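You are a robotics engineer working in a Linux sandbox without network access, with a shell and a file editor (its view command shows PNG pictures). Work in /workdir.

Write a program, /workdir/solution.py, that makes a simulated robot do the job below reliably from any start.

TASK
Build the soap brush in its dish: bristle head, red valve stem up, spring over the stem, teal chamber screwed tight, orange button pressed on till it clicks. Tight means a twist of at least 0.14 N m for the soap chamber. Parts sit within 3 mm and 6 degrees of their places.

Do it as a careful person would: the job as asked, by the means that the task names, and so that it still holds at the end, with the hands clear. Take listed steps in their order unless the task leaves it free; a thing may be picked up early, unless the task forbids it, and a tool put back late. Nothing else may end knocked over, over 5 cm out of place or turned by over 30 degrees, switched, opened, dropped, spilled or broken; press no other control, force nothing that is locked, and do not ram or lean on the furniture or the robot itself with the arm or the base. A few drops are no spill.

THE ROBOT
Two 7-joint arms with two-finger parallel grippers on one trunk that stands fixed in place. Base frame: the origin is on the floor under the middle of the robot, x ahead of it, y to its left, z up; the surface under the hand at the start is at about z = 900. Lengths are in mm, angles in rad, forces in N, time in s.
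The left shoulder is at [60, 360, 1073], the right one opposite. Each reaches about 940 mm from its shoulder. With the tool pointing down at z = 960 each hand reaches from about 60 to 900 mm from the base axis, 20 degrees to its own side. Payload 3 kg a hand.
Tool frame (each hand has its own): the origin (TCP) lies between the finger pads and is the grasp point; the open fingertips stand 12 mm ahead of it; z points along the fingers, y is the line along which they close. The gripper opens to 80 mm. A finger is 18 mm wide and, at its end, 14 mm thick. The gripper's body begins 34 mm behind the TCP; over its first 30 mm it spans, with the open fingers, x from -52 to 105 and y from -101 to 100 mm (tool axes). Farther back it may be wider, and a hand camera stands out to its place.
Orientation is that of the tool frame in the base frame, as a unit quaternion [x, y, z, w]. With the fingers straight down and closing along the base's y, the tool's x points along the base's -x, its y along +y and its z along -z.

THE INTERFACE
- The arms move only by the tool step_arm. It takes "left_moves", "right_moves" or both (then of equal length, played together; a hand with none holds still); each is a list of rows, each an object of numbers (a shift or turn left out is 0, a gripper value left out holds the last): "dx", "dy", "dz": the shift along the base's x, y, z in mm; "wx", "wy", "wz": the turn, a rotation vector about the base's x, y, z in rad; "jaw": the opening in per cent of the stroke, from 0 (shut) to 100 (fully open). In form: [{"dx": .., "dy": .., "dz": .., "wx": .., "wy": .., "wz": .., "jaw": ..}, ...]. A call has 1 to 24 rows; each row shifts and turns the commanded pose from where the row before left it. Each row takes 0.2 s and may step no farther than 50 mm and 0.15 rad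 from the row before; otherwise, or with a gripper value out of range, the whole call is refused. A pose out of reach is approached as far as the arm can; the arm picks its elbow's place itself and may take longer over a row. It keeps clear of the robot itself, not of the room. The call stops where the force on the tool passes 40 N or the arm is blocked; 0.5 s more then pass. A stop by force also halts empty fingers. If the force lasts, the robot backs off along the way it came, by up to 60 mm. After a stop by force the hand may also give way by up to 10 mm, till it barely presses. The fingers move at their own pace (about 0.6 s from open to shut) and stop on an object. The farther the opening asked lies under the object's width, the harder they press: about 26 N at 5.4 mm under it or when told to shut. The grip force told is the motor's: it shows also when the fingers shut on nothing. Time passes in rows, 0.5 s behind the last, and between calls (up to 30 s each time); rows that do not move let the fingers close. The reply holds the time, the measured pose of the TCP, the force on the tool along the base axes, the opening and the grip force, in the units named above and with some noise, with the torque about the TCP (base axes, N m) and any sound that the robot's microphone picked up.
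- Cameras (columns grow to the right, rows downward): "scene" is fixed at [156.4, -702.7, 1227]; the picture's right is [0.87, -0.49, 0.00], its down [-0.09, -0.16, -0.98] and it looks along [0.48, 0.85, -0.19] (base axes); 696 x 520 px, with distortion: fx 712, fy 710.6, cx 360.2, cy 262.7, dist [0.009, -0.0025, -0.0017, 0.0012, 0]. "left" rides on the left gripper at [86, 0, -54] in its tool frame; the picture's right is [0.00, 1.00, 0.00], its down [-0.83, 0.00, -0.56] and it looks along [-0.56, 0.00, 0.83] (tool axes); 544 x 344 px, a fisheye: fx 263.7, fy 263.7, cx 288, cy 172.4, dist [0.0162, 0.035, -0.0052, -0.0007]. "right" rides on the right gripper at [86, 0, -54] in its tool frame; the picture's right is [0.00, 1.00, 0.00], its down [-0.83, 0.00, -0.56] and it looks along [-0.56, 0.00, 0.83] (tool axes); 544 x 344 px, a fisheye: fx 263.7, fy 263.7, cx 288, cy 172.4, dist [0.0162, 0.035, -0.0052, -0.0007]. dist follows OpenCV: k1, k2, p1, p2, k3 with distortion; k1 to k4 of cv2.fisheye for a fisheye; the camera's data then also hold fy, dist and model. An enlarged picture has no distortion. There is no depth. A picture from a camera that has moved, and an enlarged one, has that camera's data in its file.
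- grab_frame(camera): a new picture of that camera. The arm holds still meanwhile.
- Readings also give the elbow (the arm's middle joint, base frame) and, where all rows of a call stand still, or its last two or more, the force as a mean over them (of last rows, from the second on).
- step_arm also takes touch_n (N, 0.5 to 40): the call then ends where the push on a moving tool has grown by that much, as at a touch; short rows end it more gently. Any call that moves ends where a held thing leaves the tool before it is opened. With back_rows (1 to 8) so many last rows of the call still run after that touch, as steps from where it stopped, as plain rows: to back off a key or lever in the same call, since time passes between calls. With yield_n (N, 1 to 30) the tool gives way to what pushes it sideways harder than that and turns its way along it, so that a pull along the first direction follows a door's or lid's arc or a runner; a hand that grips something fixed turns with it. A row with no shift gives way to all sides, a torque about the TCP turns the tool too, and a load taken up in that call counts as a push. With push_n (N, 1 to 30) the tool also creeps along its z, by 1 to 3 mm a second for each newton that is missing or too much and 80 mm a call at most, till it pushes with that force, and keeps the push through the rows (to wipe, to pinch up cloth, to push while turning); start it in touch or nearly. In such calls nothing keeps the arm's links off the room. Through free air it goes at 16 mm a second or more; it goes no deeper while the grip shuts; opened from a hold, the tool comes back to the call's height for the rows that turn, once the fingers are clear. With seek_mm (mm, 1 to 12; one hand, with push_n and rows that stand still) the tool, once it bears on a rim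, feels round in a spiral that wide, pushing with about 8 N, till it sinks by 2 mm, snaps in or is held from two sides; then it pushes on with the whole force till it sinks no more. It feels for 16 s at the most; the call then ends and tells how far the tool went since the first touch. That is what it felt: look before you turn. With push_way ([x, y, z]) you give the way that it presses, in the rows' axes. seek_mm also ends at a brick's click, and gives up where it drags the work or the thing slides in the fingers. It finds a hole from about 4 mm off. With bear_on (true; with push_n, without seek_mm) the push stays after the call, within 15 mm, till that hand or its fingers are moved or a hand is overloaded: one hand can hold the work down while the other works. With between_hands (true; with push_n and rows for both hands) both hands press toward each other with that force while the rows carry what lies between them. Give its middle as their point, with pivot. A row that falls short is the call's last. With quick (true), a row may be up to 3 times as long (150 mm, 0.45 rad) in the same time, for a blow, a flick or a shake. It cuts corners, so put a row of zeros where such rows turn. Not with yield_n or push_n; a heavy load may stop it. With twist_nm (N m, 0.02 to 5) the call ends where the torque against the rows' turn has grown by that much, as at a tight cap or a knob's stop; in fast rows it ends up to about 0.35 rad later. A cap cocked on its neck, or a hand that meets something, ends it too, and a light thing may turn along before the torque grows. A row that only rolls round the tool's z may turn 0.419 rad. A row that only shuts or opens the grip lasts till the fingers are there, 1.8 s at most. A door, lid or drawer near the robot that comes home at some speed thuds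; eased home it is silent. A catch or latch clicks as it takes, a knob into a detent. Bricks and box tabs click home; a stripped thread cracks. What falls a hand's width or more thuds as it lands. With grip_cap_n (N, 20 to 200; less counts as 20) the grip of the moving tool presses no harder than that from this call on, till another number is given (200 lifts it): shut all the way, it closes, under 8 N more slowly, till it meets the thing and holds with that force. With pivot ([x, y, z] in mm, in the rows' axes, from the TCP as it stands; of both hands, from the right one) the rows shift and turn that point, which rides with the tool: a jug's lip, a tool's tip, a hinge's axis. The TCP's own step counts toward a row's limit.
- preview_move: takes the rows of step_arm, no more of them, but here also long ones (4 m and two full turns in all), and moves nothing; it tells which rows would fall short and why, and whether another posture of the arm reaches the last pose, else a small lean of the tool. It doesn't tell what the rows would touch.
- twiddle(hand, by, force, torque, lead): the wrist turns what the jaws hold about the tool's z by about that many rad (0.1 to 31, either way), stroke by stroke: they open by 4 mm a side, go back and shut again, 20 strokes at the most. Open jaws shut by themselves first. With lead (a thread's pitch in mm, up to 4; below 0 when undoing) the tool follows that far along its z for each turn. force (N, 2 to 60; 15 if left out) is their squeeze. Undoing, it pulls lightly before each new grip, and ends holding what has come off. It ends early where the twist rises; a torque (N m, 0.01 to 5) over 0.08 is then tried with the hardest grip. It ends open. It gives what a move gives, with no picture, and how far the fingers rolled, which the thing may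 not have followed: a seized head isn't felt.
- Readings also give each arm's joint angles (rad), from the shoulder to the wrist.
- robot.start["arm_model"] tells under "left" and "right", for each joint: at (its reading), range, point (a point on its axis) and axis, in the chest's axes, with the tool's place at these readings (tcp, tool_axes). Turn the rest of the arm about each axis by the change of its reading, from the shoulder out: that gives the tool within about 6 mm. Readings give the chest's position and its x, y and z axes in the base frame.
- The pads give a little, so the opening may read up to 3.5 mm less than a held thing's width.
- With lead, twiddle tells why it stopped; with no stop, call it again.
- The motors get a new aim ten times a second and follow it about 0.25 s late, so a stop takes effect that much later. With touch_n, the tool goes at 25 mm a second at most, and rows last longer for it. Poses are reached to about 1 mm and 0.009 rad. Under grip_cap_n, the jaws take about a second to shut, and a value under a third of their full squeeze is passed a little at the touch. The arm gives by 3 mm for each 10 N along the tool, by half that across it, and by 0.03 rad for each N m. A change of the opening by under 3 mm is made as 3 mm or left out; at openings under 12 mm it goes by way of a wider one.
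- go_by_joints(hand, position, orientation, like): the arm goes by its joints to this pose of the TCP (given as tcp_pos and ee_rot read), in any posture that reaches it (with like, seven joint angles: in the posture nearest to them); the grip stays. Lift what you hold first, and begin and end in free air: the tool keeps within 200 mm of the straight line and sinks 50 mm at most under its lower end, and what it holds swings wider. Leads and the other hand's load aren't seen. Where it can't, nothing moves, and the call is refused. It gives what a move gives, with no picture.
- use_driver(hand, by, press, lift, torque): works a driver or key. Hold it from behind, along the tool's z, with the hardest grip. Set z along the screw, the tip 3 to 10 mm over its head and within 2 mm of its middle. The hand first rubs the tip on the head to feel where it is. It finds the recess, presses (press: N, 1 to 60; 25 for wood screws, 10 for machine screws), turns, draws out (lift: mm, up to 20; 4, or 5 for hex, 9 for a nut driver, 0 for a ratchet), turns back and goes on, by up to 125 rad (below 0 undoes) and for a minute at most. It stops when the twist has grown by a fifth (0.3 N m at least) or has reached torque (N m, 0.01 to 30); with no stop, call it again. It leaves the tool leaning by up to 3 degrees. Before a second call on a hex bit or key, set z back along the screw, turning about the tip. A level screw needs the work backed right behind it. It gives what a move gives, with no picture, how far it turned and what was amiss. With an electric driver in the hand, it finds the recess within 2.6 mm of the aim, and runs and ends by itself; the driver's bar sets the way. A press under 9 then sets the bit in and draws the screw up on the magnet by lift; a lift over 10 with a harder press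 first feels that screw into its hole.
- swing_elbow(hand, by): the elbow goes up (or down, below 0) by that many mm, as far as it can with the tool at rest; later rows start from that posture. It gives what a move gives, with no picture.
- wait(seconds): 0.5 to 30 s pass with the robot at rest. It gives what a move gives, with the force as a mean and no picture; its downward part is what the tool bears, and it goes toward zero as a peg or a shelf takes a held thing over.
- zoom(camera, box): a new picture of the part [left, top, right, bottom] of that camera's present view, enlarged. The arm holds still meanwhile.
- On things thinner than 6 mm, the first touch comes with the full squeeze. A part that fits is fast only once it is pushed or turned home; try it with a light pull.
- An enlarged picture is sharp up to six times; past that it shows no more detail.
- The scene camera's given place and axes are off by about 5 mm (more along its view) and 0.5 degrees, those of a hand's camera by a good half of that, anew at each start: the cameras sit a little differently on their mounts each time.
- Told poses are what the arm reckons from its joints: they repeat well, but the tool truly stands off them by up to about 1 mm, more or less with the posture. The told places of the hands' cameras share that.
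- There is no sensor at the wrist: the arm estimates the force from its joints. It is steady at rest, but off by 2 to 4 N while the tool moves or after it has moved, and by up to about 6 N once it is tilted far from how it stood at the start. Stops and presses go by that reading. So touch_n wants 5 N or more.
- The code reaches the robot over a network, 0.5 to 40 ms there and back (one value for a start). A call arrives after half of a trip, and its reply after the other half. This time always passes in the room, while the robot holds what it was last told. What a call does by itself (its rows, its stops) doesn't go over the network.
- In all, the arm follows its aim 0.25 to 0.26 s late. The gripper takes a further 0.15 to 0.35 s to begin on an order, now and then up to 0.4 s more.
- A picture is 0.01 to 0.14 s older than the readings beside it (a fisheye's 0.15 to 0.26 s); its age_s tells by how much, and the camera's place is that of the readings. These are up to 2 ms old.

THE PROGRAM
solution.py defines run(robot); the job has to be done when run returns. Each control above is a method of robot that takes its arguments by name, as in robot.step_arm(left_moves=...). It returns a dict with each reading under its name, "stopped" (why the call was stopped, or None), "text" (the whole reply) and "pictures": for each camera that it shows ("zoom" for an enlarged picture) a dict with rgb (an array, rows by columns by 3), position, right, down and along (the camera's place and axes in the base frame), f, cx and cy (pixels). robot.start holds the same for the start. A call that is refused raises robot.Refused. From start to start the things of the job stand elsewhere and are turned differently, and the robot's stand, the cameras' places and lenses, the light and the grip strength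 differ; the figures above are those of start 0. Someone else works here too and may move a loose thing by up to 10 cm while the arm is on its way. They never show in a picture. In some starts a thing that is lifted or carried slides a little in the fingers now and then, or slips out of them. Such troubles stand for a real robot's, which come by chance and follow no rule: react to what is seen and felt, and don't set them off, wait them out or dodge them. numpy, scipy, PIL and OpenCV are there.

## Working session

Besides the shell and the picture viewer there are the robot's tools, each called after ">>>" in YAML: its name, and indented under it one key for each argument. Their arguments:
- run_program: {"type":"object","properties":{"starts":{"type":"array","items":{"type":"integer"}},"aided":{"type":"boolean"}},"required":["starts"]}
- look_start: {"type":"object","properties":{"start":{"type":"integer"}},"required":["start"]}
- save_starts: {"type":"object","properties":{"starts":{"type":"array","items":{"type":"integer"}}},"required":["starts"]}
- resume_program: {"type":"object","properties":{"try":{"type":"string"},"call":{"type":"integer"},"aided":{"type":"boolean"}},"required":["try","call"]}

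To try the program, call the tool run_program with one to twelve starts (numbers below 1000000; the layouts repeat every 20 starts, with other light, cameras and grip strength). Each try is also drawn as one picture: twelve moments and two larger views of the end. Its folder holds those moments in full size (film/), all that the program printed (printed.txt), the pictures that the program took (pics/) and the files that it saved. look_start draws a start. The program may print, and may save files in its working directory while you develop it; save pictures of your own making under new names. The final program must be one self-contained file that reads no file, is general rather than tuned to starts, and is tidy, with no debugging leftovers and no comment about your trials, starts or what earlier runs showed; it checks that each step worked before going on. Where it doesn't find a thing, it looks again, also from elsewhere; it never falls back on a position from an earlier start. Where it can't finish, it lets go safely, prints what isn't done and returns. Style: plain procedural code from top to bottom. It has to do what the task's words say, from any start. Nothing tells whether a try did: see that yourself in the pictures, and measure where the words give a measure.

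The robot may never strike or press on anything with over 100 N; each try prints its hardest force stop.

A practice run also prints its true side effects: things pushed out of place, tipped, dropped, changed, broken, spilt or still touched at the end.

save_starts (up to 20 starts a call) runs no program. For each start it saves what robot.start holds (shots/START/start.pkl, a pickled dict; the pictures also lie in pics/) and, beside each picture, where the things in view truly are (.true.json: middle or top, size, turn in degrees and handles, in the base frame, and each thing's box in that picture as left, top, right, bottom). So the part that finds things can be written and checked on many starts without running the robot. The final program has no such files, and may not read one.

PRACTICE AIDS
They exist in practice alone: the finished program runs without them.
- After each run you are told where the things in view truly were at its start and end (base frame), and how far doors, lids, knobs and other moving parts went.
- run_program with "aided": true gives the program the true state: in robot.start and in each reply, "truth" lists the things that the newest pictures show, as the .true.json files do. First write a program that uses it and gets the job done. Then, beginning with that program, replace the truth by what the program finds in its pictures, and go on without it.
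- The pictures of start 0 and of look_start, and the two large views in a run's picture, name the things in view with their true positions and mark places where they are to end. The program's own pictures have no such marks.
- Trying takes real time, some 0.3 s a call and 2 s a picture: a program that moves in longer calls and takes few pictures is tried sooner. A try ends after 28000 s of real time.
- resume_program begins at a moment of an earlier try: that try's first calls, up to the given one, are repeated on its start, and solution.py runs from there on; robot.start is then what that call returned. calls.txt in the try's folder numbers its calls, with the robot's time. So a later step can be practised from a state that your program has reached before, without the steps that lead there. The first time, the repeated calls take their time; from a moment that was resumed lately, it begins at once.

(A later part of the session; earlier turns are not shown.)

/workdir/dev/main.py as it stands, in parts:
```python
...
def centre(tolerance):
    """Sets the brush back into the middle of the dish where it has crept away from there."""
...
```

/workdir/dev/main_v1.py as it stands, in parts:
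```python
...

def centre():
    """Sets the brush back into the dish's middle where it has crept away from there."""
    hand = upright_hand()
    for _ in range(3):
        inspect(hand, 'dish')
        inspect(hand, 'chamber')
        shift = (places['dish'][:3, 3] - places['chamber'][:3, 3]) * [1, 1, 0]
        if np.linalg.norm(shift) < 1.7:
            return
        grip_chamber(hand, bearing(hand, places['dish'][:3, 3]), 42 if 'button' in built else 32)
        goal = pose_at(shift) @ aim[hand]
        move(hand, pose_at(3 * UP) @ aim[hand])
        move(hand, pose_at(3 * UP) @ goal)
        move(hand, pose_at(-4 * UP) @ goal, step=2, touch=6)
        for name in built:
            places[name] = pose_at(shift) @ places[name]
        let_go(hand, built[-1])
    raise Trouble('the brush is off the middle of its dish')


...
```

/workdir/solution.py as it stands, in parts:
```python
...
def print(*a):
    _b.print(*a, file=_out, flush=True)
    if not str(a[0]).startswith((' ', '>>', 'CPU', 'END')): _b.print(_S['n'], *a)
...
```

```bash
cd /workdir && sed -n 830,1260p dev/main.py
```

```text
        return cost + abs(yaw - bearing(hand, tool[:3, 3]))
    # A hand that leans far is best held with its wrist to one side and toward the robot, and well off the counter.
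    pointing = abs(wrapped(np.arctan2(tool[1, 2], tool[0, 2]) - bearing(hand, tool[:3, 3])))
    return cost + 8 * abs(pointing - 1.1) + 100 * (pointing < 0.5 or tilt_of(tool) < 95)


def yaws_for(hand, place):
    return middle_yaw(hand, place) + np.radians(np.arange(-150, 151, 15))


def lean_for(held):
    """The tool's lean at which the held part is upright."""
    return np.arctan2(-held[0, 2], -held[2, 2])


def seated_tool(name, held, yaw):
    tool = pose_at(0, tool_turn(yaw, lean_for(held)))
    return pose_at((seat_of(name) - tool @ held)[:3, 3]) @ tool


def plan_release(hand, name, held):
    """The yaw that suits best for putting the held part in, and its cost."""
    beside = [BASE[name], name, 'dish'] + built
    costs = {yaw: strain(hand, seated_tool(name, held, yaw), OPENING[name], beside)
             for yaw in yaws_for(hand, places['dish'][:3, 3])}
    return min(costs.items(), key=lambda plan: plan[1])


def drawn_back(name, pose, tool):
    """The tool drawn back till its fingertips clear what the part rests on, and its body clears the part."""
    too_low = bottom_of(name, pose) + 1.2 - out_of(tool, fingertips(0))[:, 2].min()
    too_deep = -30 - into(tool, skin(name, pose))[:, 2].min()
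    return pose_at(-max(-too_low / tool[2, 2], too_deep, 0) * tool[:3, 2]) @ tool


def grasp_tool(name, pose, yaw, lean):
    """The tool's pose for taking a part; a tilted part is taken across its axis."""
    if np.hypot(*pose[:2, 2]) > 0.15:
        yaw += wrapped(2 * (np.arctan2(pose[1, 2], pose[0, 2]) - yaw)) / 2
    height = min(GRIP_HEIGHT[name], HEIGHT[name] - 10) if lying(pose) else GRIP_HEIGHT[name]
    return drawn_back(name, pose, pose_at(out_of(pose, height * UP), tool_turn(yaw, lean)))


def plan_fetch(name, opening):
    """The hand and tool pose that suit best for gripping a part by any free sides, leaning so as to right it later."""
    pose, plans = places[name], []
    for lean in np.radians([0, 17, -17, 30, -30, -45, -60]):
        for hand in SIDE:
            for yaw in yaws_for(hand, pose[:3, 3]):
                tool = drawn_back(name, pose, pose_at(out_of(pose, HEIGHT[name] / 2 * UP), tool_turn(yaw, lean)))
                held = np.linalg.inv(tool) @ pose
                cost = 40 * abs(lean_for(held)) + 40 * abs(held[1, 2]) + 3 * (hand not in offsets)
                effort = strain(hand, tool, opening, [name])
                if effort < 100:
                    plans.append((cost + effort + 15 * clutter(name, tool), hand, tool))
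    if not plans:
        miss(name)
        raise Trouble(f'no hand can get at the {name}')
    return min(plans, key=lambda plan: plan[0])[1:]


def plan_lay_down(hand, name, opening):
    """Where to let go of the held part: upright or else level, low over the counter, and easy to take again."""
    plans, middle = [], work_area()
    for free in vacated or [places[name]]:
        for lean in np.radians([35, 30, 22, 15, 8, 0, -8, -15, -22, -30, -38, -45, -52, -60, -68, -75]):
            for yaw in yaws_for(hand, free[:3, 3]):
                tool = pose_at(free[:3, 3], tool_turn(yaw, lean))
                tool = pose_at((TABLE - bottom_of(name, tool @ load['held'])) * UP) @ tool
                fall = max(TABLE + 9 - out_of(tool, underside())[:, 2].min(), 0)
                tool = pose_at(fall * UP) @ tool
                pose = grounded(name, tool @ load['held'])
                again = grasp_tool(name, pose, np.arctan2(-pose[1, 2], -pose[0, 2]), 0.25 * lying(pose))
                tilt = tilt_of(pose)
                cost = 0.6 * tilt if tilt < 35 else 45 + min(1.5 * abs(tilt - 90), 50)
                cost += strain(hand, tool, opening, [name]) + 0.02 * fall ** 2 + 0.08 * apart(free, middle)
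                plans.append((cost + min(strain(other, again, OPENING[name], [name]) for other in SIDE), tool))
    return min(plans, key=lambda plan: plan[0])[1]


def fetch(name):
    """Moves a part that cannot be put in as it lies: into the open, and turned as far toward upright as can be."""
    opening = min(np.hypot(HEIGHT[name], 2 * RADIUS[name]) + 10, 80)
    hand, _ = plan_fetch(name, opening)
    calibrate(hand)
    swing = (0, -1.4, 0.9)[sum(other == name for other, _ in barred) % 3]
    travel(hand, lookout(hand, places[name][:3, 3], swing, TABLE + 110))
    look_at(hand, name)
    hand, tool = plan_fetch(name, opening)
    travel(hand, tool)
    set_jaw(hand, opening)
    take(hand, name, tool, excess=opening)
    load.update(hand=hand, name=name, held=np.linalg.inv(tool_pose(hand)) @ places[name])
    load['rest'] = plan_lay_down(hand, name, opening)
    raise Trouble(f'the {name} has to be laid down anew')


def plan_grasp(name):
    """The hand, yaw and lean that suit best both for taking the part and for putting it in."""
    poses = [places[name]]
    if name == 'spring' and lying(places[name]):
        poses.append(places[name] @ pose_at(HEIGHT[name] * UP, Rot.from_euler('y', np.pi)))
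    beside = [name] + (['dish'] + built) * int(apart(places[name], places['dish']) < 20)
    plans, releases = [], {}
    for hand in SIDE:
        for lean in np.radians([0, 6, -6, 12, -12, 17, -17, 22, -22, 30, -30]):
            for pose in poses:
                for yaw in yaws_for(hand, pose[:3, 3])[::5 if lying(pose) else 1]:
                    tool = grasp_tool(name, pose, yaw, lean)
                    held = np.linalg.inv(tool) @ pose
                    key = hand, round(lean_for(held), 1)
                    if key not in releases:
                        releases[key] = plan_release(hand, name, held)[1] + 25 * abs(lean_for(held))
                    cost = releases[key] + 3 * (hand not in offsets) + 2 * (aim[hand][2, 3] > 1200)
                    if cost < min([plan[0] for plan in plans], default=np.inf):
                        cost += strain(hand, tool, OPENING[name], beside) + 15 * clutter(name, tool)
                        plans.append((cost, hand, yaw, lean, pose))
    cost, hand, yaw, lean, places[name] = min(plans, key=lambda plan: plan[0])
    if cost > 100 or name == 'button' and lying(places[name]):
        fetch(name)
    return hand, yaw, lean


def take(hand, name, tool, excess=2.0):
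    """Lowers the open hand over a part and shuts it; the part may prove wider than usual by excess."""
    if move(hand, tool, step=5, touch=6) and aim[hand][2, 3] > tool[2, 3] + 2:
        barred.append((name, yaw_of(hand, tool)))
        raise Trouble(f'the hand met something beside the {name}')
    set_jaw(hand, 0)
    if not -4.5 < now[hand + '_opening'] - GRIP_WIDTH[name] < excess:
        if now[hand + '_opening'] < 3:
            miss(name)
        raise Trouble(f'the fingers did not close on the {name}')


def pick(name):
    """Takes a part, after a look from the side that suits best."""
    hand, yaw, lean = plan_grasp(name)
    for last_look in (False, False, True):
        calibrate(hand)
        travel(hand, grasp_tool(name, places[name], yaw, lean))
        set_jaw(hand, OPENING[name])
        look_at(hand, name)
        tool = grasp_tool(name, places[name], yaw, lean)
        if last_look or clutter(name, tool) < 0.1:
            break
        plan = plan_grasp(name)
        if plan[0] == hand and np.allclose(plan[1:], (yaw, lean), atol=0.1):
            break
        hand, yaw, lean = plan
    move(hand, raised(tool, clear_level(hand, tool)))
    take(hand, name, tool)
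    held = np.linalg.inv(tool_pose(hand)) @ places[name]
    height = into(held, np.zeros(3))[2] * UP
    held = pose_at(out_of(held, height) * [1, 0, 1], tool_turn(0, lean_for(held)).inv()) @ pose_at(-height)
    load.update(hand=hand, name=name, held=held, rest=tool)
    if tilt_of(places[name]) < 5 and places[name][2, 3] < TABLE + 2:
        vacated.append(places[name])


def let_go(hand, name):
    """Opens the hand and lifts it. The chamber can cling to a finger, and is then wiped off on its seat."""
    load.clear()
    tops.append(top_of([name]))
    down = aim[hand]
    up = raised(down, max(top_of([name] + built), down[2, 3]) + 28)
    set_jaw(hand, min(max(OPENING[name], now[hand + '_opening'] + 9), 80))
    clinging = pose_at(up[:3, 3] - down[:3, 3]) @ places[name]
    for _ in range(4):
        move(hand, up)
        if name != 'chamber':
            return
        pic = snap(hand, skin(name, clinging), 14)
        if not coloured(pic, name, clinging) or fit_askew(pic, name, clinging)[1] < 0.65:
            return
        move(hand, pose_at(-7 * UP) @ down, step=4, touch=20)
    raise Trouble(f'the {name} clings to a finger')


def hover(tool, base):
    """Where the hand waits before it goes down to this pose: so that its camera sees the base past the held part."""
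    lift = top_of(['dish'] + built) + 22 - bottom_of(load['name'], tool @ load['held'])
    camera = pose_at(lift * UP) @ tool @ MOUNT
    ahead = np.cross(tool[:3, 1], UP)
    sight = out_of(places[base], HEIGHT[base] * UP) - camera[:3, 3]
    held = skin(load['name'], pose_at(lift * UP) @ tool @ load['held']) - camera[:3, 3]
    past_held = np.arctan2(held @ ahead, -held[:, 2]).min() - 0.1 * np.hypot(*tool[:2, 2])
    steepest = min(np.arctan2(camera[:3, 2] @ ahead, -camera[2, 2]) + 0.15, past_held, 1.4)
    return pose_at(lift * UP + max(sight @ ahead + sight[2] * np.tan(steepest), 0) * ahead) @ tool


def put(name):
    """Carries the held part to the brush and lowers it into its seat."""
    hand, base = load['hand'], BASE[name]
    trials = [0, 0, 1.4, -1.4, 2.8, -2.8]
    for _ in range(10):
        yaw, cost = plan_release(hand, name, load['held'])
        if cost > 100 or not trials:
            break
        expected = seated_tool(name, load['held'], yaw)
        travel(hand, hover(expected, base))
        pic = snap(hand, np.vstack([skin(name, places[name]), skin(base, places[base])]), 7)
        pose, quality = fit_held(pic, name, places[name])
        if quality > FAIR:
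            places[name], load['held'] = pose, np.linalg.inv(pic['tool']) @ pose
        pose, quality = fit_near(pic, base, places[base], 12)
        if quality < FAIR:
            barred.append((base, yaw))
            raise Trouble(f'the {base} is not where it was seen')
        note_place(base, pose, pic)
        seat = seated_tool(name, load['held'], yaw)
        if apart(seat, expected) > 6:
            continue
        # The picture tells least along the camera's direction, so further trials spread along it.
        seat = pose_at(trials.pop(0) * np.cross(seat[:3, 1], UP)) @ seat
        if apart(seat, aim[hand]) > 6:
            move(hand, raised(seat, aim[hand][2, 3]))
        move(hand, pose_at((top_of(['dish'] + built) + 10 - TABLE - SEAT[name]) * UP) @ seat)
        move(hand, pose_at(-3 * UP) @ seat, step=3, touch=6)
        if places[name][2, 3] < TABLE + SEAT[name] + 2.5:
            return let_go(hand, name)
    barred.append((base, yaw))
    raise Trouble(f'the {name} does not go in')


def install(name):
    pick(name)
    hand = load['hand']
    put(name)
    if not examine(hand, name):
        raise Trouble(f'the {name} does not sit right')


def grip_chamber(hand, yaw):
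    tool = grasp_tool('chamber', places['chamber'], yaw, 0)
    if 'button' in built:
        tool = pose_at(9 * UP) @ tool
    travel(hand, tool)
    set_jaw(hand, OPENING['chamber'])
    take(hand, 'chamber', tool)


def bracing(hand, axis, force, count):
    """Rows that keep the tool over the axis while its push grows by that force, which bends the arm outward."""
    way = bearing(hand, axis)
    dx, dy = (axis - aim[hand][:3, 3])[:2] - 0.085 * force * np.array([np.cos(way), np.sin(way)])
    return [dict(dx=dx / count, dy=dy / count)] * count


def screw():
    """Screws the chamber down, pressing the head into the dish so that it does not turn along."""
    hand = go_over_brush()
    look_at(hand, 'chamber', rise=4)
    axis, home = places['chamber'][:3, 3], TABLE + SEAT['chamber'] - THREAD_TURNS * THREAD_PITCH
    # It is run a little past the end of its thread under a light push, and then tightened under a firm one.
    turns, stops = min((axis[2] - home) / THREAD_PITCH + 0.15, THREAD_TURNS) + 0.06, 0
    start = middle_yaw(hand, axis) + 2.3
    grip_chamber(hand, start)
    for _ in range(8):
        if turns > 0.05:
            angle = min(4.4, turns * 2 * np.pi)
            play(hand, bracing(hand, axis, 10, 3) + [dict(wz=-angle / 20)] * 20, push_n=10)
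            play(hand, bracing(hand, axis, -10, 5), push_n=1)
            turns -= angle / (2 * np.pi)
        else:
            while stops < 2 and yaw_of(hand, aim[hand]) > start - 3.2:
                play(hand, bracing(hand, axis, 25, 5), push_n=25)
                stopped = play(hand, [dict(wz=-0.05)] * 24, push_n=25, twist_nm=0.22)
                stops = stops + 1 if 'torque grew' in str(stopped) else 0
            play(hand, bracing(hand, axis, 0, 5), push_n=1)
        if stops == 2:
            break
        set_jaw(hand, OPENING['chamber'])
        move(hand, pose_at([*axis[:2], home + turns * THREAD_PITCH + GRIP_HEIGHT['chamber']], tool_turn(start)))
        set_jaw(hand, 0)
    places['chamber'] = raised(places['chamber'], home + turns * THREAD_PITCH)
    let_go(hand, 'chamber')
    look_at(hand, 'chamber', rise=6)
    if stops < 2 or places['chamber'][2, 3] > home + 1.5:
        raise Trouble('the chamber is not tight')
    done.add('tight')


def press():
    """Presses the button home with the shut fingertips."""
    hand = go_over_brush()
    look_at(hand, 'button', rise=4)
    place = out_of(places['button'], (HEIGHT['button'] + 12) * UP)
    tool = pose_at(place, tool_turn(bearing(hand, place)))
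    travel(hand, pose_at(14 * UP) @ tool)
    set_jaw(hand, 0)
    for force in (12, 18, 25):
        move(hand, pose_at(-10 * UP) @ tool, step=1.5, touch=force)
        move(hand, pose_at(14 * UP) @ tool)
        if 'clicked' in done:
            return set_jaw(hand, OPENING['chamber'])
    raise Trouble('the button did not click')


def centre(tolerance):
    """Sets the brush back into the middle of the dish where it has crept away from there."""
    for attempt in range(4):
        hand = go_over_brush()
        look_at(hand, 'dish')
        look_at(hand, 'chamber')
        shift = (places['dish'] - places['chamber'])[:3, 3] * [1, 1, 0]
        if np.linalg.norm(shift) < tolerance + 0.25 * attempt:
            return
        grip_chamber(hand, bearing(hand, places['dish'][:3, 3]))
        goal = pose_at(shift) @ tool_pose(hand)
        move(hand, pose_at(3 * UP) @ aim[hand])
        move(hand, pose_at(3 * UP) @ goal)
        move(hand, pose_at(-4 * UP) @ goal, step=2, touch=6)
        places.update({name: pose_at(shift) @ places[name] for name in built})
        let_go(hand, 'chamber')
    raise Trouble('the brush is off the middle of its dish')


def free_hands():
    """Sets down what is being carried, and lifts the hands clear."""
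    if load:
        hand, name, tool = load['hand'], load['name'], load['rest']
        travel(hand, tool)
        move(hand, pose_at(-1 * UP) @ tool, step=4, touch=6)
        let_go(hand, name)
        forget(name)
    for hand in SIDE:
        aim[hand] = tool_pose(hand)
        if now[hand + '_grip_force'] > 5:
            set_jaw(hand, min(now[hand + '_opening'] + 14, 80))
        lift_clear(hand)


def build():
    """Does all the steps that are still to be done."""
    for name in BASE:
        if missing:
            search()
        if name == 'button' and name not in built:
            if 'tight' not in done:
                screw()
            centre(1.2)
        if name not in built:
            install(name)
    if 'clicked' not in done:
        press()
    centre(1.5)
    if not examine(go_over_brush(), 'button'):
        raise Trouble('the button does not sit right')


def run(robot):
    now.update(robot.start, robot=robot)
    aim.update({hand: tool_pose(hand) for hand in SIDE})
    missing.update(dict.fromkeys(SHAPES, raised((aim['left'] + aim['right']) / 2, TABLE)[:3, 3]))
    troubles = []
    while len(troubles) < 30 and all(troubles.count(trouble) < 6 for trouble in troubles):
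        try:
            if troubles:
                free_hands()
                if 'dish' in places:
                    review()
            build()
            print('The brush is built.')
            break
        except (Trouble, robot.Refused) as trouble:
            troubles.append(str(trouble))
            print(f'Trouble: {trouble}.')
    else:
        undone = [f'{name} not in place' for name in BASE if name not in built]
        undone += ['chamber not tight'] * ('tight' not in done) + ['button not clicked'] * ('clicked' not in done)
        print('Not done: ' + ', '.join(undone or ['brush not checked in the middle of its dish']) + '.')
    try:
        free_hands()
        for hand in SIDE:
            if aim[hand][2, 3] < TABLE + 200:
                move(hand, lookout(hand, aim[hand][:3, 3], 0, TABLE + 250))
    except (Trouble, robot.Refused) as trouble:
        print(f'Not done: the hands are not clear, as {trouble}.')
```

```bash
cd /workdir && python3 - <<'E'
s=open('dev/main.py').read()
s=s.replace("def centre(tolerance):","def centre():")
s=s.replace("if np.linalg.norm(shift) < tolerance + 0.25 * attempt:","if np.linalg.norm(shift) < 1.15 + 0.25 * attempt:")
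s=s.replace("centre(1.2)","centre()").replace("centre(1.5)","centre()")
open('dev/main.py','w').write(s)
E
cp dev/main.py dev/main_v7.py
awk 'length>120' dev/main.py | wc -l
python3 - <<'E'
import ast,re
s=open('/workdir/dev/main.py').read()
t=ast.parse(s)
defs=[n.name for n in t.body if isinstance(n,(ast.FunctionDef,ast.ClassDef))]
names=set()
for n in t.body:
    if isinstance(n,ast.Assign):
        for tg in n.targets:
            for x in ast.walk(tg):
                if isinstance(x,ast.Name): names.add(x.id)
for d in defs+sorted(names):
    c=len(re.findall(r'\b'+d+r'\b',s))
    if c<2: print('unused',d)
# unused locals
for f in t.body:
    if isinstance(f,ast.FunctionDef):
        st={x.id for x in ast.walk(f) if isinstance(x,ast.Name) and isinstance(x.ctx,ast.Store)}|{a.arg for a in f.args.args}
        ld={x.id for x in ast.walk(f) if isinstance(x,ast.Name) and isinstance(x.ctx,ast.Load)}
        u=st-ld-{'_'}
        if u: print(f.name,u)
print(re.findall(r'open\(|truth|pickle|imwrite|print\(',s))
E
grep -n "centre" dev/*.sh dev/wrap*.py 2>/dev/null; cp dev/main.py solution.py; wc -l solution.py
```

```text
0
unused SHARP
['print(', 'print(', 'print(', 'print(']
dev/wrap.py:10:    return f"[{t['centre'][0]:.0f} {t['centre'][1]:.0f} {t['foot_top_z'][0]:.0f}-{t['foot_top_z'][1]:.0f} t{t['tilt']}]" if t else '?'
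dev/wrap.py:61:for _f in ('search', 'fetch', 'turn_over', 'pick', 'put', 'screw', 'centre', 'press', 'review', 'free_hands', 'lay_down'):
1208 solution.py
```

>>> run_program:
  starts: [100,101,102,103,104,105,106,107,108,109,110,111]
  aided: false

```text
start 100: the program ran to its end; ended at 252 s after 157 calls; force stops 0; side effects: none; picture: runs/047_start100/film.png
truly, at the start (base frame, mm): brush dish middle [576.0, -16.0, 908.0], turned -64.0 degrees; bristle head middle [632.0, 106.0, 923.0], turned 133.0 degrees; brush valve middle [748.0, 152.0, 922.0], turned 114.0 degrees; valve spring middle [586.0, -98.0, 912.0], turned -167.0 degrees; soap chamber middle [645.0, -176.0, 926.0], turned -9.0 degrees; push button middle [690.0, -31.0, 912.0], turned 59.0 degrees; dish cloth middle [845.0, -223.0, 904.0], its own corners [[750.0, -128.0, 903.0], [751.0, -317.0, 904.0], [939.0, -314.0, 903.0], [937.0, -131.0, 903.0]], 100% lying open; kitchen scale tare button middle [797.0, -30.0, 919.0], slid to -0.0 (shut 0.0, open 2.0); mug of coffee middle [840.0, -435.0, 947.0], turned -120.0 degrees; kitchen scale middle [880.0, 30.0, 909.0], turned -87.0 degrees
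truly, at the end (base frame, mm): brush dish middle [576.0, -16.0, 908.0], turned -67.0 degrees; bristle head middle [576.0, -16.0, 928.0], turned 53.0 degrees; brush valve middle [576.0, -17.0, 961.0], turned 28.0 degrees; valve spring middle [577.0, -16.0, 969.0], turned 130.0 degrees; soap chamber middle [576.0, -16.0, 965.0], turned -12.0 degrees; push button middle [576.0, -16.0, 997.0], turned 51.0 degrees; kitchen scale tare button middle [797.0, -30.0, 919.0], slid to -0.0 (shut 0.0, open 2.0); kitchen scale middle [880.0, 30.0, 909.0], turned -87.0 degrees; dish cloth middle [845.0, -223.0, 904.0], its own corners [[750.0, -128.0, 903.0], [751.0, -317.0, 904.0], [939.0, -314.0, 903.0], [937.0, -131.0, 903.0]], 100% lying open
truly, parts that move: kitchen scale tare button slides from 0 (shut) to 2 (open) mm: -0 at the start, -0 to -0 on the way, -0 at the end; blender speed dial turns from 0 (shut) to 120 (open) degrees: 0 at the start, 0 to 0 on the way, 0 at the end; left crockery cupboard door turns from 0 (shut) to 100 (open) degrees: 0 at the start, 0 to 0 on the way, 0 at the end; dial turns from 0 (shut) to 355 (open) degrees: 0 at the start, 0 to 0 on the way, 0 at the end
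The brush is built.

start 101: the program ran to its end; ended at 280 s after 194 calls; force stops 0; side effects: none; picture: runs/047_start101/film.png
truly, at the start (base frame, mm): brush dish middle [434.0, 65.0, 908.0], turned 136.0 degrees; bristle head middle [352.0, 139.0, 923.0], turned -10.0 degrees; brush valve middle [528.0, 94.0, 922.0], turned -121.0 degrees; valve spring middle [609.0, 5.0, 912.0], turned -18.0 degrees; soap chamber middle [539.0, -137.0, 926.0], turned -112.0 degrees; push button middle [510.0, -23.0, 912.0], turned 55.0 degrees; kitchen scale middle [601.0, 219.0, 909.0], turned -42.0 degrees; kitchen scale tare button middle [584.0, 119.0, 919.0], slid to -0.0 (shut 0.0, open 2.0); knob middle [749.0, 425.0, 1175.0], turned -45.0 degrees; mug of coffee middle [902.0, -138.0, 947.0], turned -75.0 degrees; kitchen roll middle [749.0, 425.0, 1024.0], turned -45.0 degrees; dish cloth middle [755.0, 16.0, 904.0], its own corners [[621.0, 16.0, 903.0], [755.0, -117.0, 904.0], [886.0, 18.0, 903.0], [754.0, 146.0, 903.0]], 100% lying open
truly, at the end (base frame, mm): brush dish middle [434.0, 65.0, 908.0], turned 134.0 degrees; bristle head middle [435.0, 65.0, 928.0], turned -54.0 degrees; brush valve middle [435.0, 65.0, 961.0], turned -173.0 degrees; valve spring middle [435.0, 64.0, 969.0], turned -97.0 degrees; soap chamber middle [435.0, 65.0, 965.0], turned -139.0 degrees; push button middle [435.0, 65.0, 997.0], turned 27.0 degrees; kitchen scale tare button middle [584.0, 119.0, 919.0], slid to -0.0 (shut 0.0, open 2.0); kitchen scale middle [601.0, 219.0, 909.0], turned -42.0 degrees; dish cloth middle [755.0, 16.0, 904.0], its own corners [[621.0, 16.0, 903.0], [755.0, -117.0, 904.0], [886.0, 18.0, 903.0], [754.0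, 146.0, 903.0]], 100% lying open
truly, parts that move: kitchen scale tare button slides from 0 (shut) to 2 (open) mm: -0 at the start, -0 to -0 on the way, -0 at the end; blender speed dial turns from 0 (shut) to 120 (open) degrees: 0 at the start, 0 to 0 on the way, 0 at the end; dial turns from 0 (shut) to 355 (open) degrees: 0 at the start, 0 to 0 on the way, 0 at the end; left crockery cupboard door turns from 0 (shut) to 100 (open) degrees: 0 at the start, 0 to 0 on the way, 0 at the end
Trouble: the chamber slipped out of the fingers.
Trouble: the chamber slipped out of the fingers.
The brush is built.

start 102: the program ran to its end; ended at 367 s after 214 calls; force stops 0; side effects: none; picture: runs/047_start102/film.png
truly, at the start (base frame, mm): brush dish middle [692.0, 137.0, 908.0], turned -71.0 degrees; bristle head middle [704.0, 0.0, 923.0], turned -30.0 degrees; brush valve middle [597.0, 73.0, 922.0], turned -56.0 degrees; valve spring middle [631.0, 19.0, 912.0], turned -157.0 degrees; soap chamber middle [683.0, -107.0, 926.0], turned -115.0 degrees; push button middle [808.0, -56.0, 912.0], turned -1.0 degrees
truly, at the end (base frame, mm): brush dish middle [692.0, 137.0, 908.0], turned -73.0 degrees; bristle head middle [692.0, 137.0, 928.0], turned 13.0 degrees; brush valve middle [692.0, 137.0, 961.0], turned -20.0 degrees; valve spring middle [691.0, 137.0, 969.0], turned -132.0 degrees; soap chamber middle [692.0, 137.0, 965.0], turned -16.0 degrees; push button middle [692.0, 137.0, 997.0], turned 30.0 degrees; kitchen scale tare button middle [897.0, 70.0, 919.0], slid to -0.0 (shut 0.0, open 2.0); kitchen scale middle [980.0, 130.0, 909.0], turned -87.0 degrees; dish cloth middle [945.0, -123.0, 904.0],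 its own corners [[850.0, -28.0, 903.0], [851.0, -217.0, 904.0], [1039.0, -214.0, 903.0], [1037.0, -31.0, 903.0]], 100% lying open
truly, parts that move: kitchen scale tare button slides from 0 (shut) to 2 (open) mm: -0 at the start, -0 to -0 on the way, -0 at the end; blender speed dial turns from 0 (shut) to 120 (open) degrees: 0 at the start, 0 to 0 on the way, 0 at the end; left crockery cupboard door turns from 0 (shut) to 100 (open) degrees: 0 at the start, 0 to 0 on the way, 0 at the end; dial turns from 0 (shut) to 355 (open) degrees: 0 at the start, 0 to 0 on the way, 0 at the end
Trouble: the head is not where it was seen.
Trouble: the chamber slipped out of the fingers.
Trouble: the chamber has to be laid down anew.
The brush is built.

start 103: the program ran to its end; ended at 343 s after 210 calls; force stops 0; side effects: none; picture: runs/047_start103/film.png
truly, at the start (base frame, mm): brush dish middle [448.0, 20.0, 908.0], turned -54.0 degrees; bristle head middle [614.0, -89.0, 923.0], turned -88.0 degrees; brush valve middle [493.0, 191.0, 922.0], turned -67.0 degrees; valve spring middle [575.0, -18.0, 912.0], turned 74.0 degrees; soap chamber middle [515.0, -62.0, 926.0], turned 52.0 degrees; push button middle [542.0, 126.0, 912.0], turned 45.0 degrees; kitchen scale tare button middle [620.0, 154.0, 919.0], slid to -0.0 (shut 0.0, open 2.0); kitchen scale middle [636.0, 255.0, 909.0], turned -42.0 degrees; kitchen roll middle [785.0, 460.0, 1024.0], turned -45.0 degrees; dish cloth middle [790.0, 51.0, 904.0], its own corners [[656.0, 51.0, 903.0], [790.0, -82.0, 904.0], [922.0, 54.0, 903.0], [790.0, 182.0, 903.0]], 100% lying open; milk jug middle [834.0, 304.0, 950.0], turned -135.0 degrees; blender speed dial middle [896.0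, 147.0, 985.0], turned to 0.0 degrees (shut 0.0, open 120.0); blender jug middle [979.0, 195.0, 1153.0], turned -45.0 degrees; kitchen roll stand middle [785.0, 460.0, 1037.0], turned -45.0 degrees; mug of coffee middle [937.0, -102.0, 947.0], turned -75.0 degrees
truly, at the end (base frame, mm): brush dish middle [448.0, 20.0, 908.0], turned -55.0 degrees; bristle head middle [449.0, 22.0, 928.0], turned -78.0 degrees; brush valve middle [448.0, 22.0, 961.0], turned 70.0 degrees; valve spring middle [448.0, 21.0, 969.0], turned 19.0 degrees; soap chamber middle [449.0, 22.0, 965.0], turned 106.0 degrees; push button middle [449.0, 22.0, 997.0], turned -12.0 degrees; kitchen scale tare button middle [620.0, 154.0, 919.0], slid to -0.0 (shut 0.0, open 2.0); kitchen scale middle [636.0, 255.0, 909.0], turned -42.0 degrees; dish cloth middle [790.0, 51.0, 904.0], its own corners [[656.0, 51.0, 903.0], [790.0, -82.0, 904.0], [922.0, 54.0, 903.0], [790.0, 182.0, 903.0]], 100% lying open; kitchen roll middle [785.0, 460.0, 1024.0], turned -45.0 degrees
truly, parts that move: kitchen scale tare button slides from 0 (shut) to 2 (open) mm: -0 at the start, -0 to -0 on the way, -0 at the end; blender speed dial turns from 0 (shut) to 120 (open) degrees: 0 at the start, 0 to 0 on the way, 0 at the end; dial turns from 0 (shut) to 355 (open) degrees: 0 at the start, 0 to 0 on the way, 0 at the end; left crockery cupboard door turns from 0 (shut) to 100 (open) degrees: 0 at the start, 0 to 0 on the way, 0 at the end
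Trouble: the valve slipped out of the fingers.
Trouble: the valve slipped out of the fingers.
Trouble: the chamber slipped out of the fingers.
The brush is built.

start 104: the program ran to its end; ended at 247 s after 153 calls; force stops 0; side effects: none; picture: runs/047_start104/film.png
truly, at the start (base frame, mm): brush dish middle [593.0, -14.0, 908.0], turned -180.0 degrees; bristle head middle [622.0, 183.0, 923.0], turned 93.0 degrees; brush valve middle [558.0, 101.0, 922.0], turned -37.0 degrees; valve spring middle [741.0, 46.0, 912.0], turned -91.0 degrees; soap chamber middle [739.0, -112.0, 926.0], turned 14.0 degrees; push button middle [627.0, 89.0, 912.0], turned -140.0 degrees; kitchen scale tare button middle [847.0, 20.0, 919.0], slid to -0.0 (shut 0.0, open 2.0); kitchen scale middle [930.0, 80.0, 909.0], turned -87.0 degrees
truly, at the end (base frame, mm): brush dish middle [593.0, -14.0, 908.0], turned 178.0 degrees; bristle head middle [593.0, -14.0, 928.0], turned 28.0 degrees; brush valve middle [593.0, -15.0, 961.0], turned -92.0 degrees; valve spring middle [594.0, -14.0, 969.0], turned 152.0 degrees; soap chamber middle [593.0, -14.0, 965.0], turned -48.0 degrees; push button middle [593.0, -14.0, 997.0], turned -131.0 degrees; kitchen scale tare button middle [847.0, 20.0, 919.0], slid to -0.0 (shut 0.0, open 2.0); dish cloth middle [895.0, -173.0, 904.0], its own corners [[800.0, -78.0, 903.0], [801.0, -267.0, 904.0], [989.0, -264.0, 903.0], [987.0, -81.0, 903.0]], 100% lying open; kitchen scale middle [930.0, 80.0, 909.0], turned -87.0 degrees
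truly, parts that move: kitchen scale tare button slides from 0 (shut) to 2 (open) mm: -0 at the start, -0 to -0 on the way, -0 at the end; blender speed dial turns from 0 (shut) to 120 (open) degrees: 0 at the start, 0 to 0 on the way, 0 at the end; dial turns from 0 (shut) to 355 (open) degrees: 0 at the start, 0 to 0 on the way, 0 at the end; left crockery cupboard door turns from 0 (shut) to 100 (open) degrees: 0 at the start, 0 to 0 on the way, 0 at the end
The brush is built.

start 105: the program ran to its end; ended at 234 s after 149 calls; force stops 0; side effects: none; picture: runs/047_start105/film.png
truly, at the start (base frame, mm): brush dish middle [392.0, 21.0, 908.0], turned -114.0 degrees; bristle head middle [615.0, -84.0, 923.0], turned 119.0 degrees; brush valve middle [540.0, 4.0, 922.0], turned 78.0 degrees; valve spring middle [488.0, 84.0, 912.0], turned 30.0 degrees; soap chamber middle [501.0, -68.0, 926.0], turned 152.0 degrees; push button middle [541.0, -134.0, 912.0], turned 50.0 degrees; kitchen scale tare button middle [584.0, 119.0, 919.0], slid to -0.0 (shut 0.0, open 2.0); kitchen scale middle [601.0, 219.0, 909.0], turned -42.0 degrees; knob middle [749.0, 425.0, 1175.0], turned -45.0 degrees; kitchen roll middle [749.0, 425.0, 1024.0], turned -45.0 degrees; milk jug middle [799.0, 269.0, 950.0], turned -135.0 degrees; blender speed dial middle [861.0, 112.0, 985.0], turned to 0.0 degrees (shut 0.0, open 120.0); dish cloth middle [755.0, 16.0, 904.0], its own corners [[621.0, 16.0, 903.0], [755.0, -117.0, 904.0], [886.0, 18.0, 903.0], [754.0, 146.0, 903.0]], 100% lying open; blender jug middle [944.0, 159.0, 1153.0], turned -45.0 degrees; kitchen roll stand middle [749.0, 425.0, 1037.0], turned -45.0 degrees
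truly, at the end (base frame, mm): brush dish middle [392.0, 21.0, 908.0], turned -115.0 degrees; bristle head middle [392.0, 21.0, 928.0], turned 75.0 degrees; brush valve middle [392.0, 21.0, 961.0], turned 56.0 degrees; valve spring middle [392.0, 20.0, 969.0], turned -55.0 degrees; soap chamber middle [392.0, 21.0, 965.0], turned 159.0 degrees; push button middle [392.0, 21.0, 997.0], turned 34.0 degrees; kitchen scale tare button middle [584.0, 119.0, 919.0], slid to -0.0 (shut 0.0, open 2.0); kitchen scale middle [601.0, 219.0, 909.0], turned -42.0 degrees; dish cloth middle [755.0, 16.0, 904.0], its own corners [[621.0, 16.0, 903.0], [755.0, -117.0, 904.0], [886.0, 18.0, 903.0], [754.0, 146.0, 903.0]], 100% lying open
truly, parts that move: kitchen scale tare button slides from 0 (shut) to 2 (open) mm: -0 at the start, -0 to -0 on the way, -0 at the end; blender speed dial turns from 0 (shut) to 120 (open) degrees: 0 at the start, 0 to 0 on the way, 0 at the end; dial turns from 0 (shut) to 355 (open) degrees: 0 at the start, 0 to 0 on the way, 0 at the end
The brush is built.

start 106: the program ran to its end; ended at 240 s after 155 calls; force stops 0; side effects: none; picture: runs/047_start106/film.png
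truly, at the start (base frame, mm): brush dish middle [497.0, 75.0, 908.0], turned -36.0 degrees; bristle head middle [534.0, 189.0, 923.0], turned -133.0 degrees; brush valve middle [528.0, -39.0, 922.0], turned -73.0 degrees; valve spring middle [441.0, 19.0, 912.0], turned -42.0 degrees; soap chamber middle [585.0, -81.0, 926.0], turned 72.0 degrees; push button middle [701.0, 4.0, 912.0], turned 42.0 degrees; kitchen scale tare button middle [655.0, 189.0, 919.0], slid to -0.0 (shut 0.0, open 2.0); kitchen scale middle [672.0, 290.0, 909.0], turned -42.0 degrees; knob middle [820.0, 495.0, 1175.0], turned -45.0 degrees; milk jug middle [870.0, 339.0, 950.0], turned -135.0 degrees; blender speed dial middle [931.0, 182.0, 985.0], turned to 0.0 degrees (shut 0.0, open 120.0); kitchen roll middle [820.0, 495.0, 1024.0], turned -45.0 degrees; dish cloth middle [825.0, 86.0, 904.0], its own corners [[692.0, 86.0, 903.0], [826.0, -47.0, 904.0], [957.0, 89.0, 903.0], [825.0, 217.0, 903.0]], 100% lying open; blender jug middle [1015.0, 230.0, 1153.0], turned -45.0 degrees; kitchen roll stand middle [820.0, 495.0, 1037.0], turned -45.0 degrees; blender middle [997.0, 247.0, 975.0], turned -45.0 degrees
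truly, at the end (base frame, mm): brush dish middle [498.0, 75.0, 908.0], turned -37.0 degrees; bristle head middle [498.0, 75.0, 928.0], turned 166.0 degrees; brush valve middle [497.0, 75.0, 961.0], turned -117.0 degrees; valve spring middle [498.0, 74.0, 969.0], turned -130.0 degrees; soap chamber middle [498.0, 75.0, 965.0], turned 59.0 degrees; push button middle [498.0, 75.0, 997.0], turned 52.0 degrees; kitchen scale tare button middle [655.0, 189.0, 919.0], slid to -0.0 (shut 0.0, open 2.0); kitchen scale middle [672.0, 290.0, 909.0], turned -42.0 degrees; dish cloth middle [825.0, 86.0, 904.0], its own corners [[692.0, 86.0, 903.0], [826.0, -47.0, 904.0], [957.0, 89.0, 903.0], [825.0, 217.0, 903.0]], 100% lying open
truly, parts that move: kitchen scale tare button slides from 0 (shut) to 2 (open) mm: -0 at the start, -0 to -0 on the way, -0 at the end; blender speed dial turns from 0 (shut) to 120 (open) degrees: 0 at the start, 0 to 0 on the way, 0 at the end; left crockery cupboard door turns from 0 (shut) to 100 (open) degrees: 0 at the start, 0 to 0 on the way, 0 at the end; dial turns from 0 (shut) to 355 (open) degrees: 0 at the start, 0 to 0 on the way, 0 at the end
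Trouble: the head slipped out of the fingers.
The brush is built.

start 107: the program ran to its end; ended at 374 s after 229 calls; force stops 0; side effects: none; picture: runs/047_start107/film.png
truly, at the start (base frame, mm): brush dish middle [416.0, -70.0, 908.0], turned 63.0 degrees; bristle head middle [365.0, 55.0, 923.0], turned -175.0 degrees; brush valve middle [376.0, 163.0, 922.0], turned -7.0 degrees; valve spring middle [607.0, -131.0, 912.0], turned 65.0 degrees; soap chamber middle [558.0, -81.0, 926.0], turned 155.0 degrees; push button middle [508.0, -8.0, 912.0], turned -30.0 degrees; kitchen scale middle [601.0, 219.0, 909.0], turned -42.0 degrees; kitchen scale tare button middle [584.0, 119.0, 919.0], slid to -0.0 (shut 0.0, open 2.0); knob middle [749.0, 425.0, 1175.0], turned -45.0 degrees; kitchen roll middle [749.0, 425.0, 1024.0], turned -45.0 degrees; milk jug middle [799.0, 269.0, 950.0], turned -135.0 degrees; blender speed dial middle [861.0, 112.0, 985.0], turned to 0.0 degrees (shut 0.0, open 120.0); blender jug middle [944.0, 159.0, 1153.0], turned -45.0 degrees; dish cloth middle [755.0, 16.0, 904.0], its own corners [[621.0, 16.0, 903.0], [755.0, -117.0, 904.0], [886.0, 18.0, 903.0], [754.0, 146.0, 903.0]], 100% lying open; kitchen roll stand middle [749.0, 425.0, 1037.0], turned -45.0 degrees; blender lid middle [926.0, 177.0, 1262.0], turned -45.0 degrees
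truly, at the end (base frame, mm): brush dish middle [417.0, -70.0, 908.0], turned 61.0 degrees; bristle head middle [416.0, -70.0, 928.0], turned 137.0 degrees; brush valve middle [416.0, -70.0, 961.0], turned -67.0 degrees; valve spring middle [416.0, -70.0, 969.0], turned -16.0 degrees; soap chamber middle [416.0, -70.0, 965.0], turned 117.0 degrees; push button middle [416.0, -70.0, 998.0], turned 15.0 degrees; kitchen scale tare button middle [584.0, 119.0, 919.0], slid to -0.0 (shut 0.0, open 2.0); knob middle [749.0, 425.0, 1175.0], turned -45.0 degrees; kitchen scale middle [601.0, 219.0, 909.0], turned -42.0 degrees; kitchen roll middle [749.0, 425.0, 1024.0], turned -45.0 degrees; dish cloth middle [755.0, 16.0, 904.0], its own corners [[621.0, 16.0, 903.0], [755.0, -117.0, 904.0], [886.0, 18.0, 903.0], [754.0, 146.0, 903.0]], 100% lying open
truly, parts that move: kitchen scale tare button slides from 0 (shut) to 2 (open) mm: -0 at the start, -0 to -0 on the way, -0 at the end; blender speed dial turns from 0 (shut) to 120 (open) degrees: 0 at the start, 0 to 0 on the way, 0 at the end; left crockery cupboard door turns from 0 (shut) to 100 (open) degrees: 0 at the start, 0 to 0 on the way, 0 at the end; dial turns from 0 (shut) to 355 (open) degrees: 0 at the start, 0 to 0 on the way, 0 at the end
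Trouble: the chamber slipped out of the fingers.
Trouble: the chamber has to be laid down anew.
Trouble: the chamber slipped out of the fingers.
Trouble: the chamber has to be laid down anew.
The brush is built.

start 108: the program ran to its end; ended at 251 s after 161 calls; force stops 0; side effects: none; picture: runs/047_start108/film.png
truly, at the start (base frame, mm): brush dish middle [581.0, -94.0, 908.0], turned 41.0 degrees; bristle head middle [461.0, 164.0, 923.0], turned 65.0 degrees; brush valve middle [458.0, 14.0, 922.0], turned -26.0 degrees; valve spring middle [629.0, 141.0, 912.0], turned -50.0 degrees; soap chamber middle [641.0, 4.0, 926.0], turned -97.0 degrees; push button middle [516.0, 55.0, 912.0], turned -147.0 degrees; kitchen scale tare button middle [655.0, 189.0, 919.0], slid to -0.0 (shut 0.0, open 2.0); kitchen scale middle [672.0, 290.0, 909.0], turned -42.0 degrees; knob middle [820.0, 495.0, 1175.0], turned -45.0 degrees; kitchen roll middle [820.0, 495.0, 1024.0], turned -45.0 degrees; blender lid middle [997.0, 247.0, 1262.0], turned -45.0 degrees; dish cloth middle [825.0, 86.0, 904.0], its own corners [[692.0, 86.0, 903.0], [826.0, -47.0, 904.0], [957.0, 89.0, 903.0], [825.0, 217.0, 903.0]], 100% lying open; blender speed dial middle [931.0, 182.0, 985.0], turned to 0.0 degrees (shut 0.0, open 120.0); milk jug middle [870.0, 339.0, 950.0], turned -135.0 degrees; blender jug middle [1015.0, 230.0, 1153.0], turned -45.0 degrees
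truly, at the end (base frame, mm): brush dish middle [582.0, -94.0, 908.0], turned 38.0 degrees; bristle head middle [583.0, -94.0, 928.0], turned -14.0 degrees; brush valve middle [583.0, -94.0, 961.0], turned -91.0 degrees; valve spring middle [583.0, -94.0, 969.0], turned -111.0 degrees; soap chamber middle [583.0, -94.0, 965.0], turned -137.0 degrees; push button middle [583.0, -94.0, 997.0], turned -162.0 degrees; kitchen scale tare button middle [655.0, 189.0, 919.0], slid to -0.0 (shut 0.0, open 2.0); dish cloth middle [825.0, 86.0, 904.0], its own corners [[692.0, 86.0, 903.0], [826.0, -47.0, 904.0], [957.0, 89.0, 903.0], [825.0, 217.0, 903.0]], 100% lying open; mug of coffee middle [972.0, -67.0, 947.0], turned -75.0 degrees; knob middle [820.0, 495.0, 1175.0], turned -45.0 degrees
truly, parts that move: kitchen scale tare button slides from 0 (shut) to 2 (open) mm: -0 at the start, -0 to -0 on the way, -0 at the end; blender speed dial turns from 0 (shut) to 120 (open) degrees: 0 at the start, 0 to 0 on the way, 0 at the end; left crockery cupboard door turns from 0 (shut) to 100 (open) degrees: 0 at the start, 0 to 0 on the way, 0 at the end; dial turns from 0 (shut) to 355 (open) degrees: 0 at the start, 0 to 0 on the way, 0 at the end
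The brush is built.

start 109: the program ran to its end; ended at 210 s after 129 calls; force stops 0; side effects: none; picture: runs/047_start109/film.png
truly, at the start (base frame, mm): brush dish middle [598.0, 73.0, 908.0], turned -81.0 degrees; bristle head middle [593.0, 185.0, 923.0], turned 57.0 degrees; brush valve middle [712.0, -33.0, 922.0], turned -178.0 degrees; valve spring middle [526.0, -5.0, 912.0], turned -4.0 degrees; soap chamber middle [585.0, -74.0, 926.0], turned -42.0 degrees; push button middle [708.0, 60.0, 912.0], turned 174.0 degrees; kitchen scale tare button middle [797.0, 70.0, 919.0], slid to -0.0 (shut 0.0, open 2.0)
truly, at the end (base frame, mm): brush dish middle [598.0, 73.0, 908.0], turned -83.0 degrees; bristle head middle [599.0, 73.0, 928.0], turned 4.0 degrees; brush valve middle [598.0, 73.0, 961.0], turned 141.0 degrees; valve spring middle [598.0, 73.0, 969.0], turned -67.0 degrees; soap chamber middle [599.0, 73.0, 965.0], turned -71.0 degrees; push button middle [599.0, 73.0, 998.0], turned 111.0 degrees; kitchen scale tare button middle [797.0, 70.0, 919.0], slid to -0.0 (shut 0.0, open 2.0); kitchen scale middle [880.0, 130.0, 909.0], turned -87.0 degrees; dish cloth middle [845.0, -123.0, 904.0], its own corners [[750.0, -28.0, 903.0], [751.0, -217.0, 904.0], [939.0, -214.0, 903.0], [937.0, -31.0, 903.0]], 100% lying open
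truly, parts that move: kitchen scale tare button slides from 0 (shut) to 2 (open) mm: -0 at the start, -0 to -0 on the way, -0 at the end; blender speed dial turns from 0 (shut) to 120 (open) degrees: 0 at the start, 0 to 0 on the way, 0 at the end; dial turns from 0 (shut) to 355 (open) degrees: 0 at the start, 0 to 0 on the way, 0 at the end; left crockery cupboard door turns from 0 (shut) to 100 (open) degrees: 0 at the start, 0 to 0 on the way, 0 at the end
The brush is built.

start 110: the program ran to its end; ended at 254 s after 151 calls; force stops 0; side effects: none; picture: runs/047_start110/film.png
truly, at the start (base frame, mm): brush dish middle [407.0, 13.0, 908.0], turned -151.0 degrees; bristle head middle [365.0, 135.0, 923.0], turned -60.0 degrees; brush valve middle [320.0, 73.0, 922.0], turned 177.0 degrees; valve spring middle [588.0, 69.0, 912.0], turned -135.0 degrees; soap chamber middle [479.0, 155.0, 926.0], turned -126.0 degrees; push button middle [641.0, 15.0, 912.0], turned 99.0 degrees; kitchen scale tare button middle [584.0, 189.0, 919.0], slid to -0.0 (shut 0.0, open 2.0); kitchen scale middle [601.0, 290.0, 909.0], turned -42.0 degrees; kitchen roll middle [749.0, 495.0, 1024.0], turned -45.0 degrees
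truly, at the end (base frame, mm): brush dish middle [408.0, 12.0, 908.0], turned -153.0 degrees; bristle head middle [407.0, 12.0, 928.0], turned -82.0 degrees; brush valve middle [408.0, 13.0, 961.0], turned 138.0 degrees; valve spring middle [407.0, 13.0, 969.0], turned -168.0 degrees; soap chamber middle [407.0, 12.0, 965.0], turned -167.0 degrees; push button middle [407.0, 12.0, 998.0], turned 174.0 degrees; kitchen scale tare button middle [584.0, 189.0, 919.0], slid to -0.0 (shut 0.0, open 2.0); kitchen scale middle [601.0, 290.0, 909.0], turned -42.0 degrees; dish cloth middle [754.0, 87.0, 904.0], its own corners [[621.0, 87.0, 903.0], [755.0, -47.0, 904.0], [886.0, 89.0, 903.0], [754.0, 217.0, 903.0]], 100% lying open
truly, parts that move: kitchen scale tare button slides from 0 (shut) to 2 (open) mm: -0 at the start, -0 to -0 on the way, -0 at the end; left crockery cupboard door turns from 0 (shut) to 100 (open) degrees: 0 at the start, 0 to 0 on the way, 0 at the end; blender speed dial turns from 0 (shut) to 120 (open) degrees: 0 at the start, 0 to 0 on the way, 0 at the end; dial turns from 0 (shut) to 355 (open) degrees: 0 at the start, 0 to 0 on the way, 0 at the end
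Trouble: the spring slipped out of the fingers.
The brush is built.

start 111: the program ran to its end; ended at 239 s after 152 calls; force stops 0; side effects: none; picture: runs/047_start111/film.png
truly, at the start (base frame, mm): brush dish middle [418.0, 19.0, 908.0], turned 50.0 degrees; bristle head middle [303.0, 55.0, 923.0], turned 92.0 degrees; brush valve middle [526.0, -166.0, 922.0], turned 89.0 degrees; valve spring middle [586.0, -79.0, 912.0], turned -124.0 degrees; soap chamber middle [485.0, -61.0, 926.0], turned -129.0 degrees; push button middle [545.0, 37.0, 912.0], turned -155.0 degrees; kitchen scale tare button middle [584.0, 119.0, 919.0], slid to -0.0 (shut 0.0, open 2.0); kitchen scale middle [601.0, 219.0, 909.0], turned -42.0 degrees; knob middle [749.0, 425.0, 1175.0], turned -45.0 degrees; blender speed dial middle [861.0, 112.0, 985.0], turned to 0.0 degrees (shut 0.0, open 120.0); blender jug middle [944.0, 159.0, 1153.0], turned -45.0 degrees; dish cloth middle [755.0, 16.0, 904.0], its own corners [[621.0, 16.0, 903.0], [755.0, -117.0, 904.0], [886.0, 18.0, 903.0], [754.0, 146.0, 903.0]], 100% lying open; milk jug middle [799.0, 269.0, 950.0], turned -135.0 degrees; kitchen roll middle [749.0, 425.0, 1024.0], turned -45.0 degrees; blender middle [926.0, 177.0, 975.0], turned -45.0 degrees; kitchen roll stand middle [749.0, 425.0, 1037.0], turned -45.0 degrees
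truly, at the end (base frame, mm): brush dish middle [419.0, 19.0, 908.0], turned 48.0 degrees; bristle head middle [419.0, 20.0, 928.0], turned 33.0 degrees; brush valve middle [419.0, 19.0, 961.0], turned 67.0 degrees; valve spring middle [419.0, 19.0, 969.0], turned -63.0 degrees; soap chamber middle [419.0, 20.0, 965.0], turned 155.0 degrees; push button middle [419.0, 20.0, 997.0], turned -147.0 degrees; kitchen scale tare button middle [584.0, 119.0, 919.0], slid to -0.0 (shut 0.0, open 2.0); kitchen scale middle [601.0, 219.0, 909.0], turned -42.0 degrees; knob middle [749.0, 425.0, 1175.0], turned -45.0 degrees; dish cloth middle [755.0, 16.0, 904.0], its own corners [[621.0, 16.0, 903.0], [755.0, -117.0, 904.0], [886.0, 18.0, 903.0], [754.0, 146.0, 903.0]], 100% lying open; kitchen roll middle [749.0, 425.0, 1024.0], turned -45.0 degrees
truly, parts that move: kitchen scale tare button slides from 0 (shut) to 2 (open) mm: -0 at the start, -0 to -0 on the way, -0 at the end; blender speed dial turns from 0 (shut) to 120 (open) degrees: 0 at the start, 0 to 0 on the way, 0 at the end; dial turns from 0 (shut) to 355 (open) degrees: 0 at the start, 0 to 0 on the way, 0 at the end; left crockery cupboard door turns from 0 (shut) to 100 (open) degrees: 0 at the start, 0 to 0 on the way, 0 at the end
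The brush is built.
```

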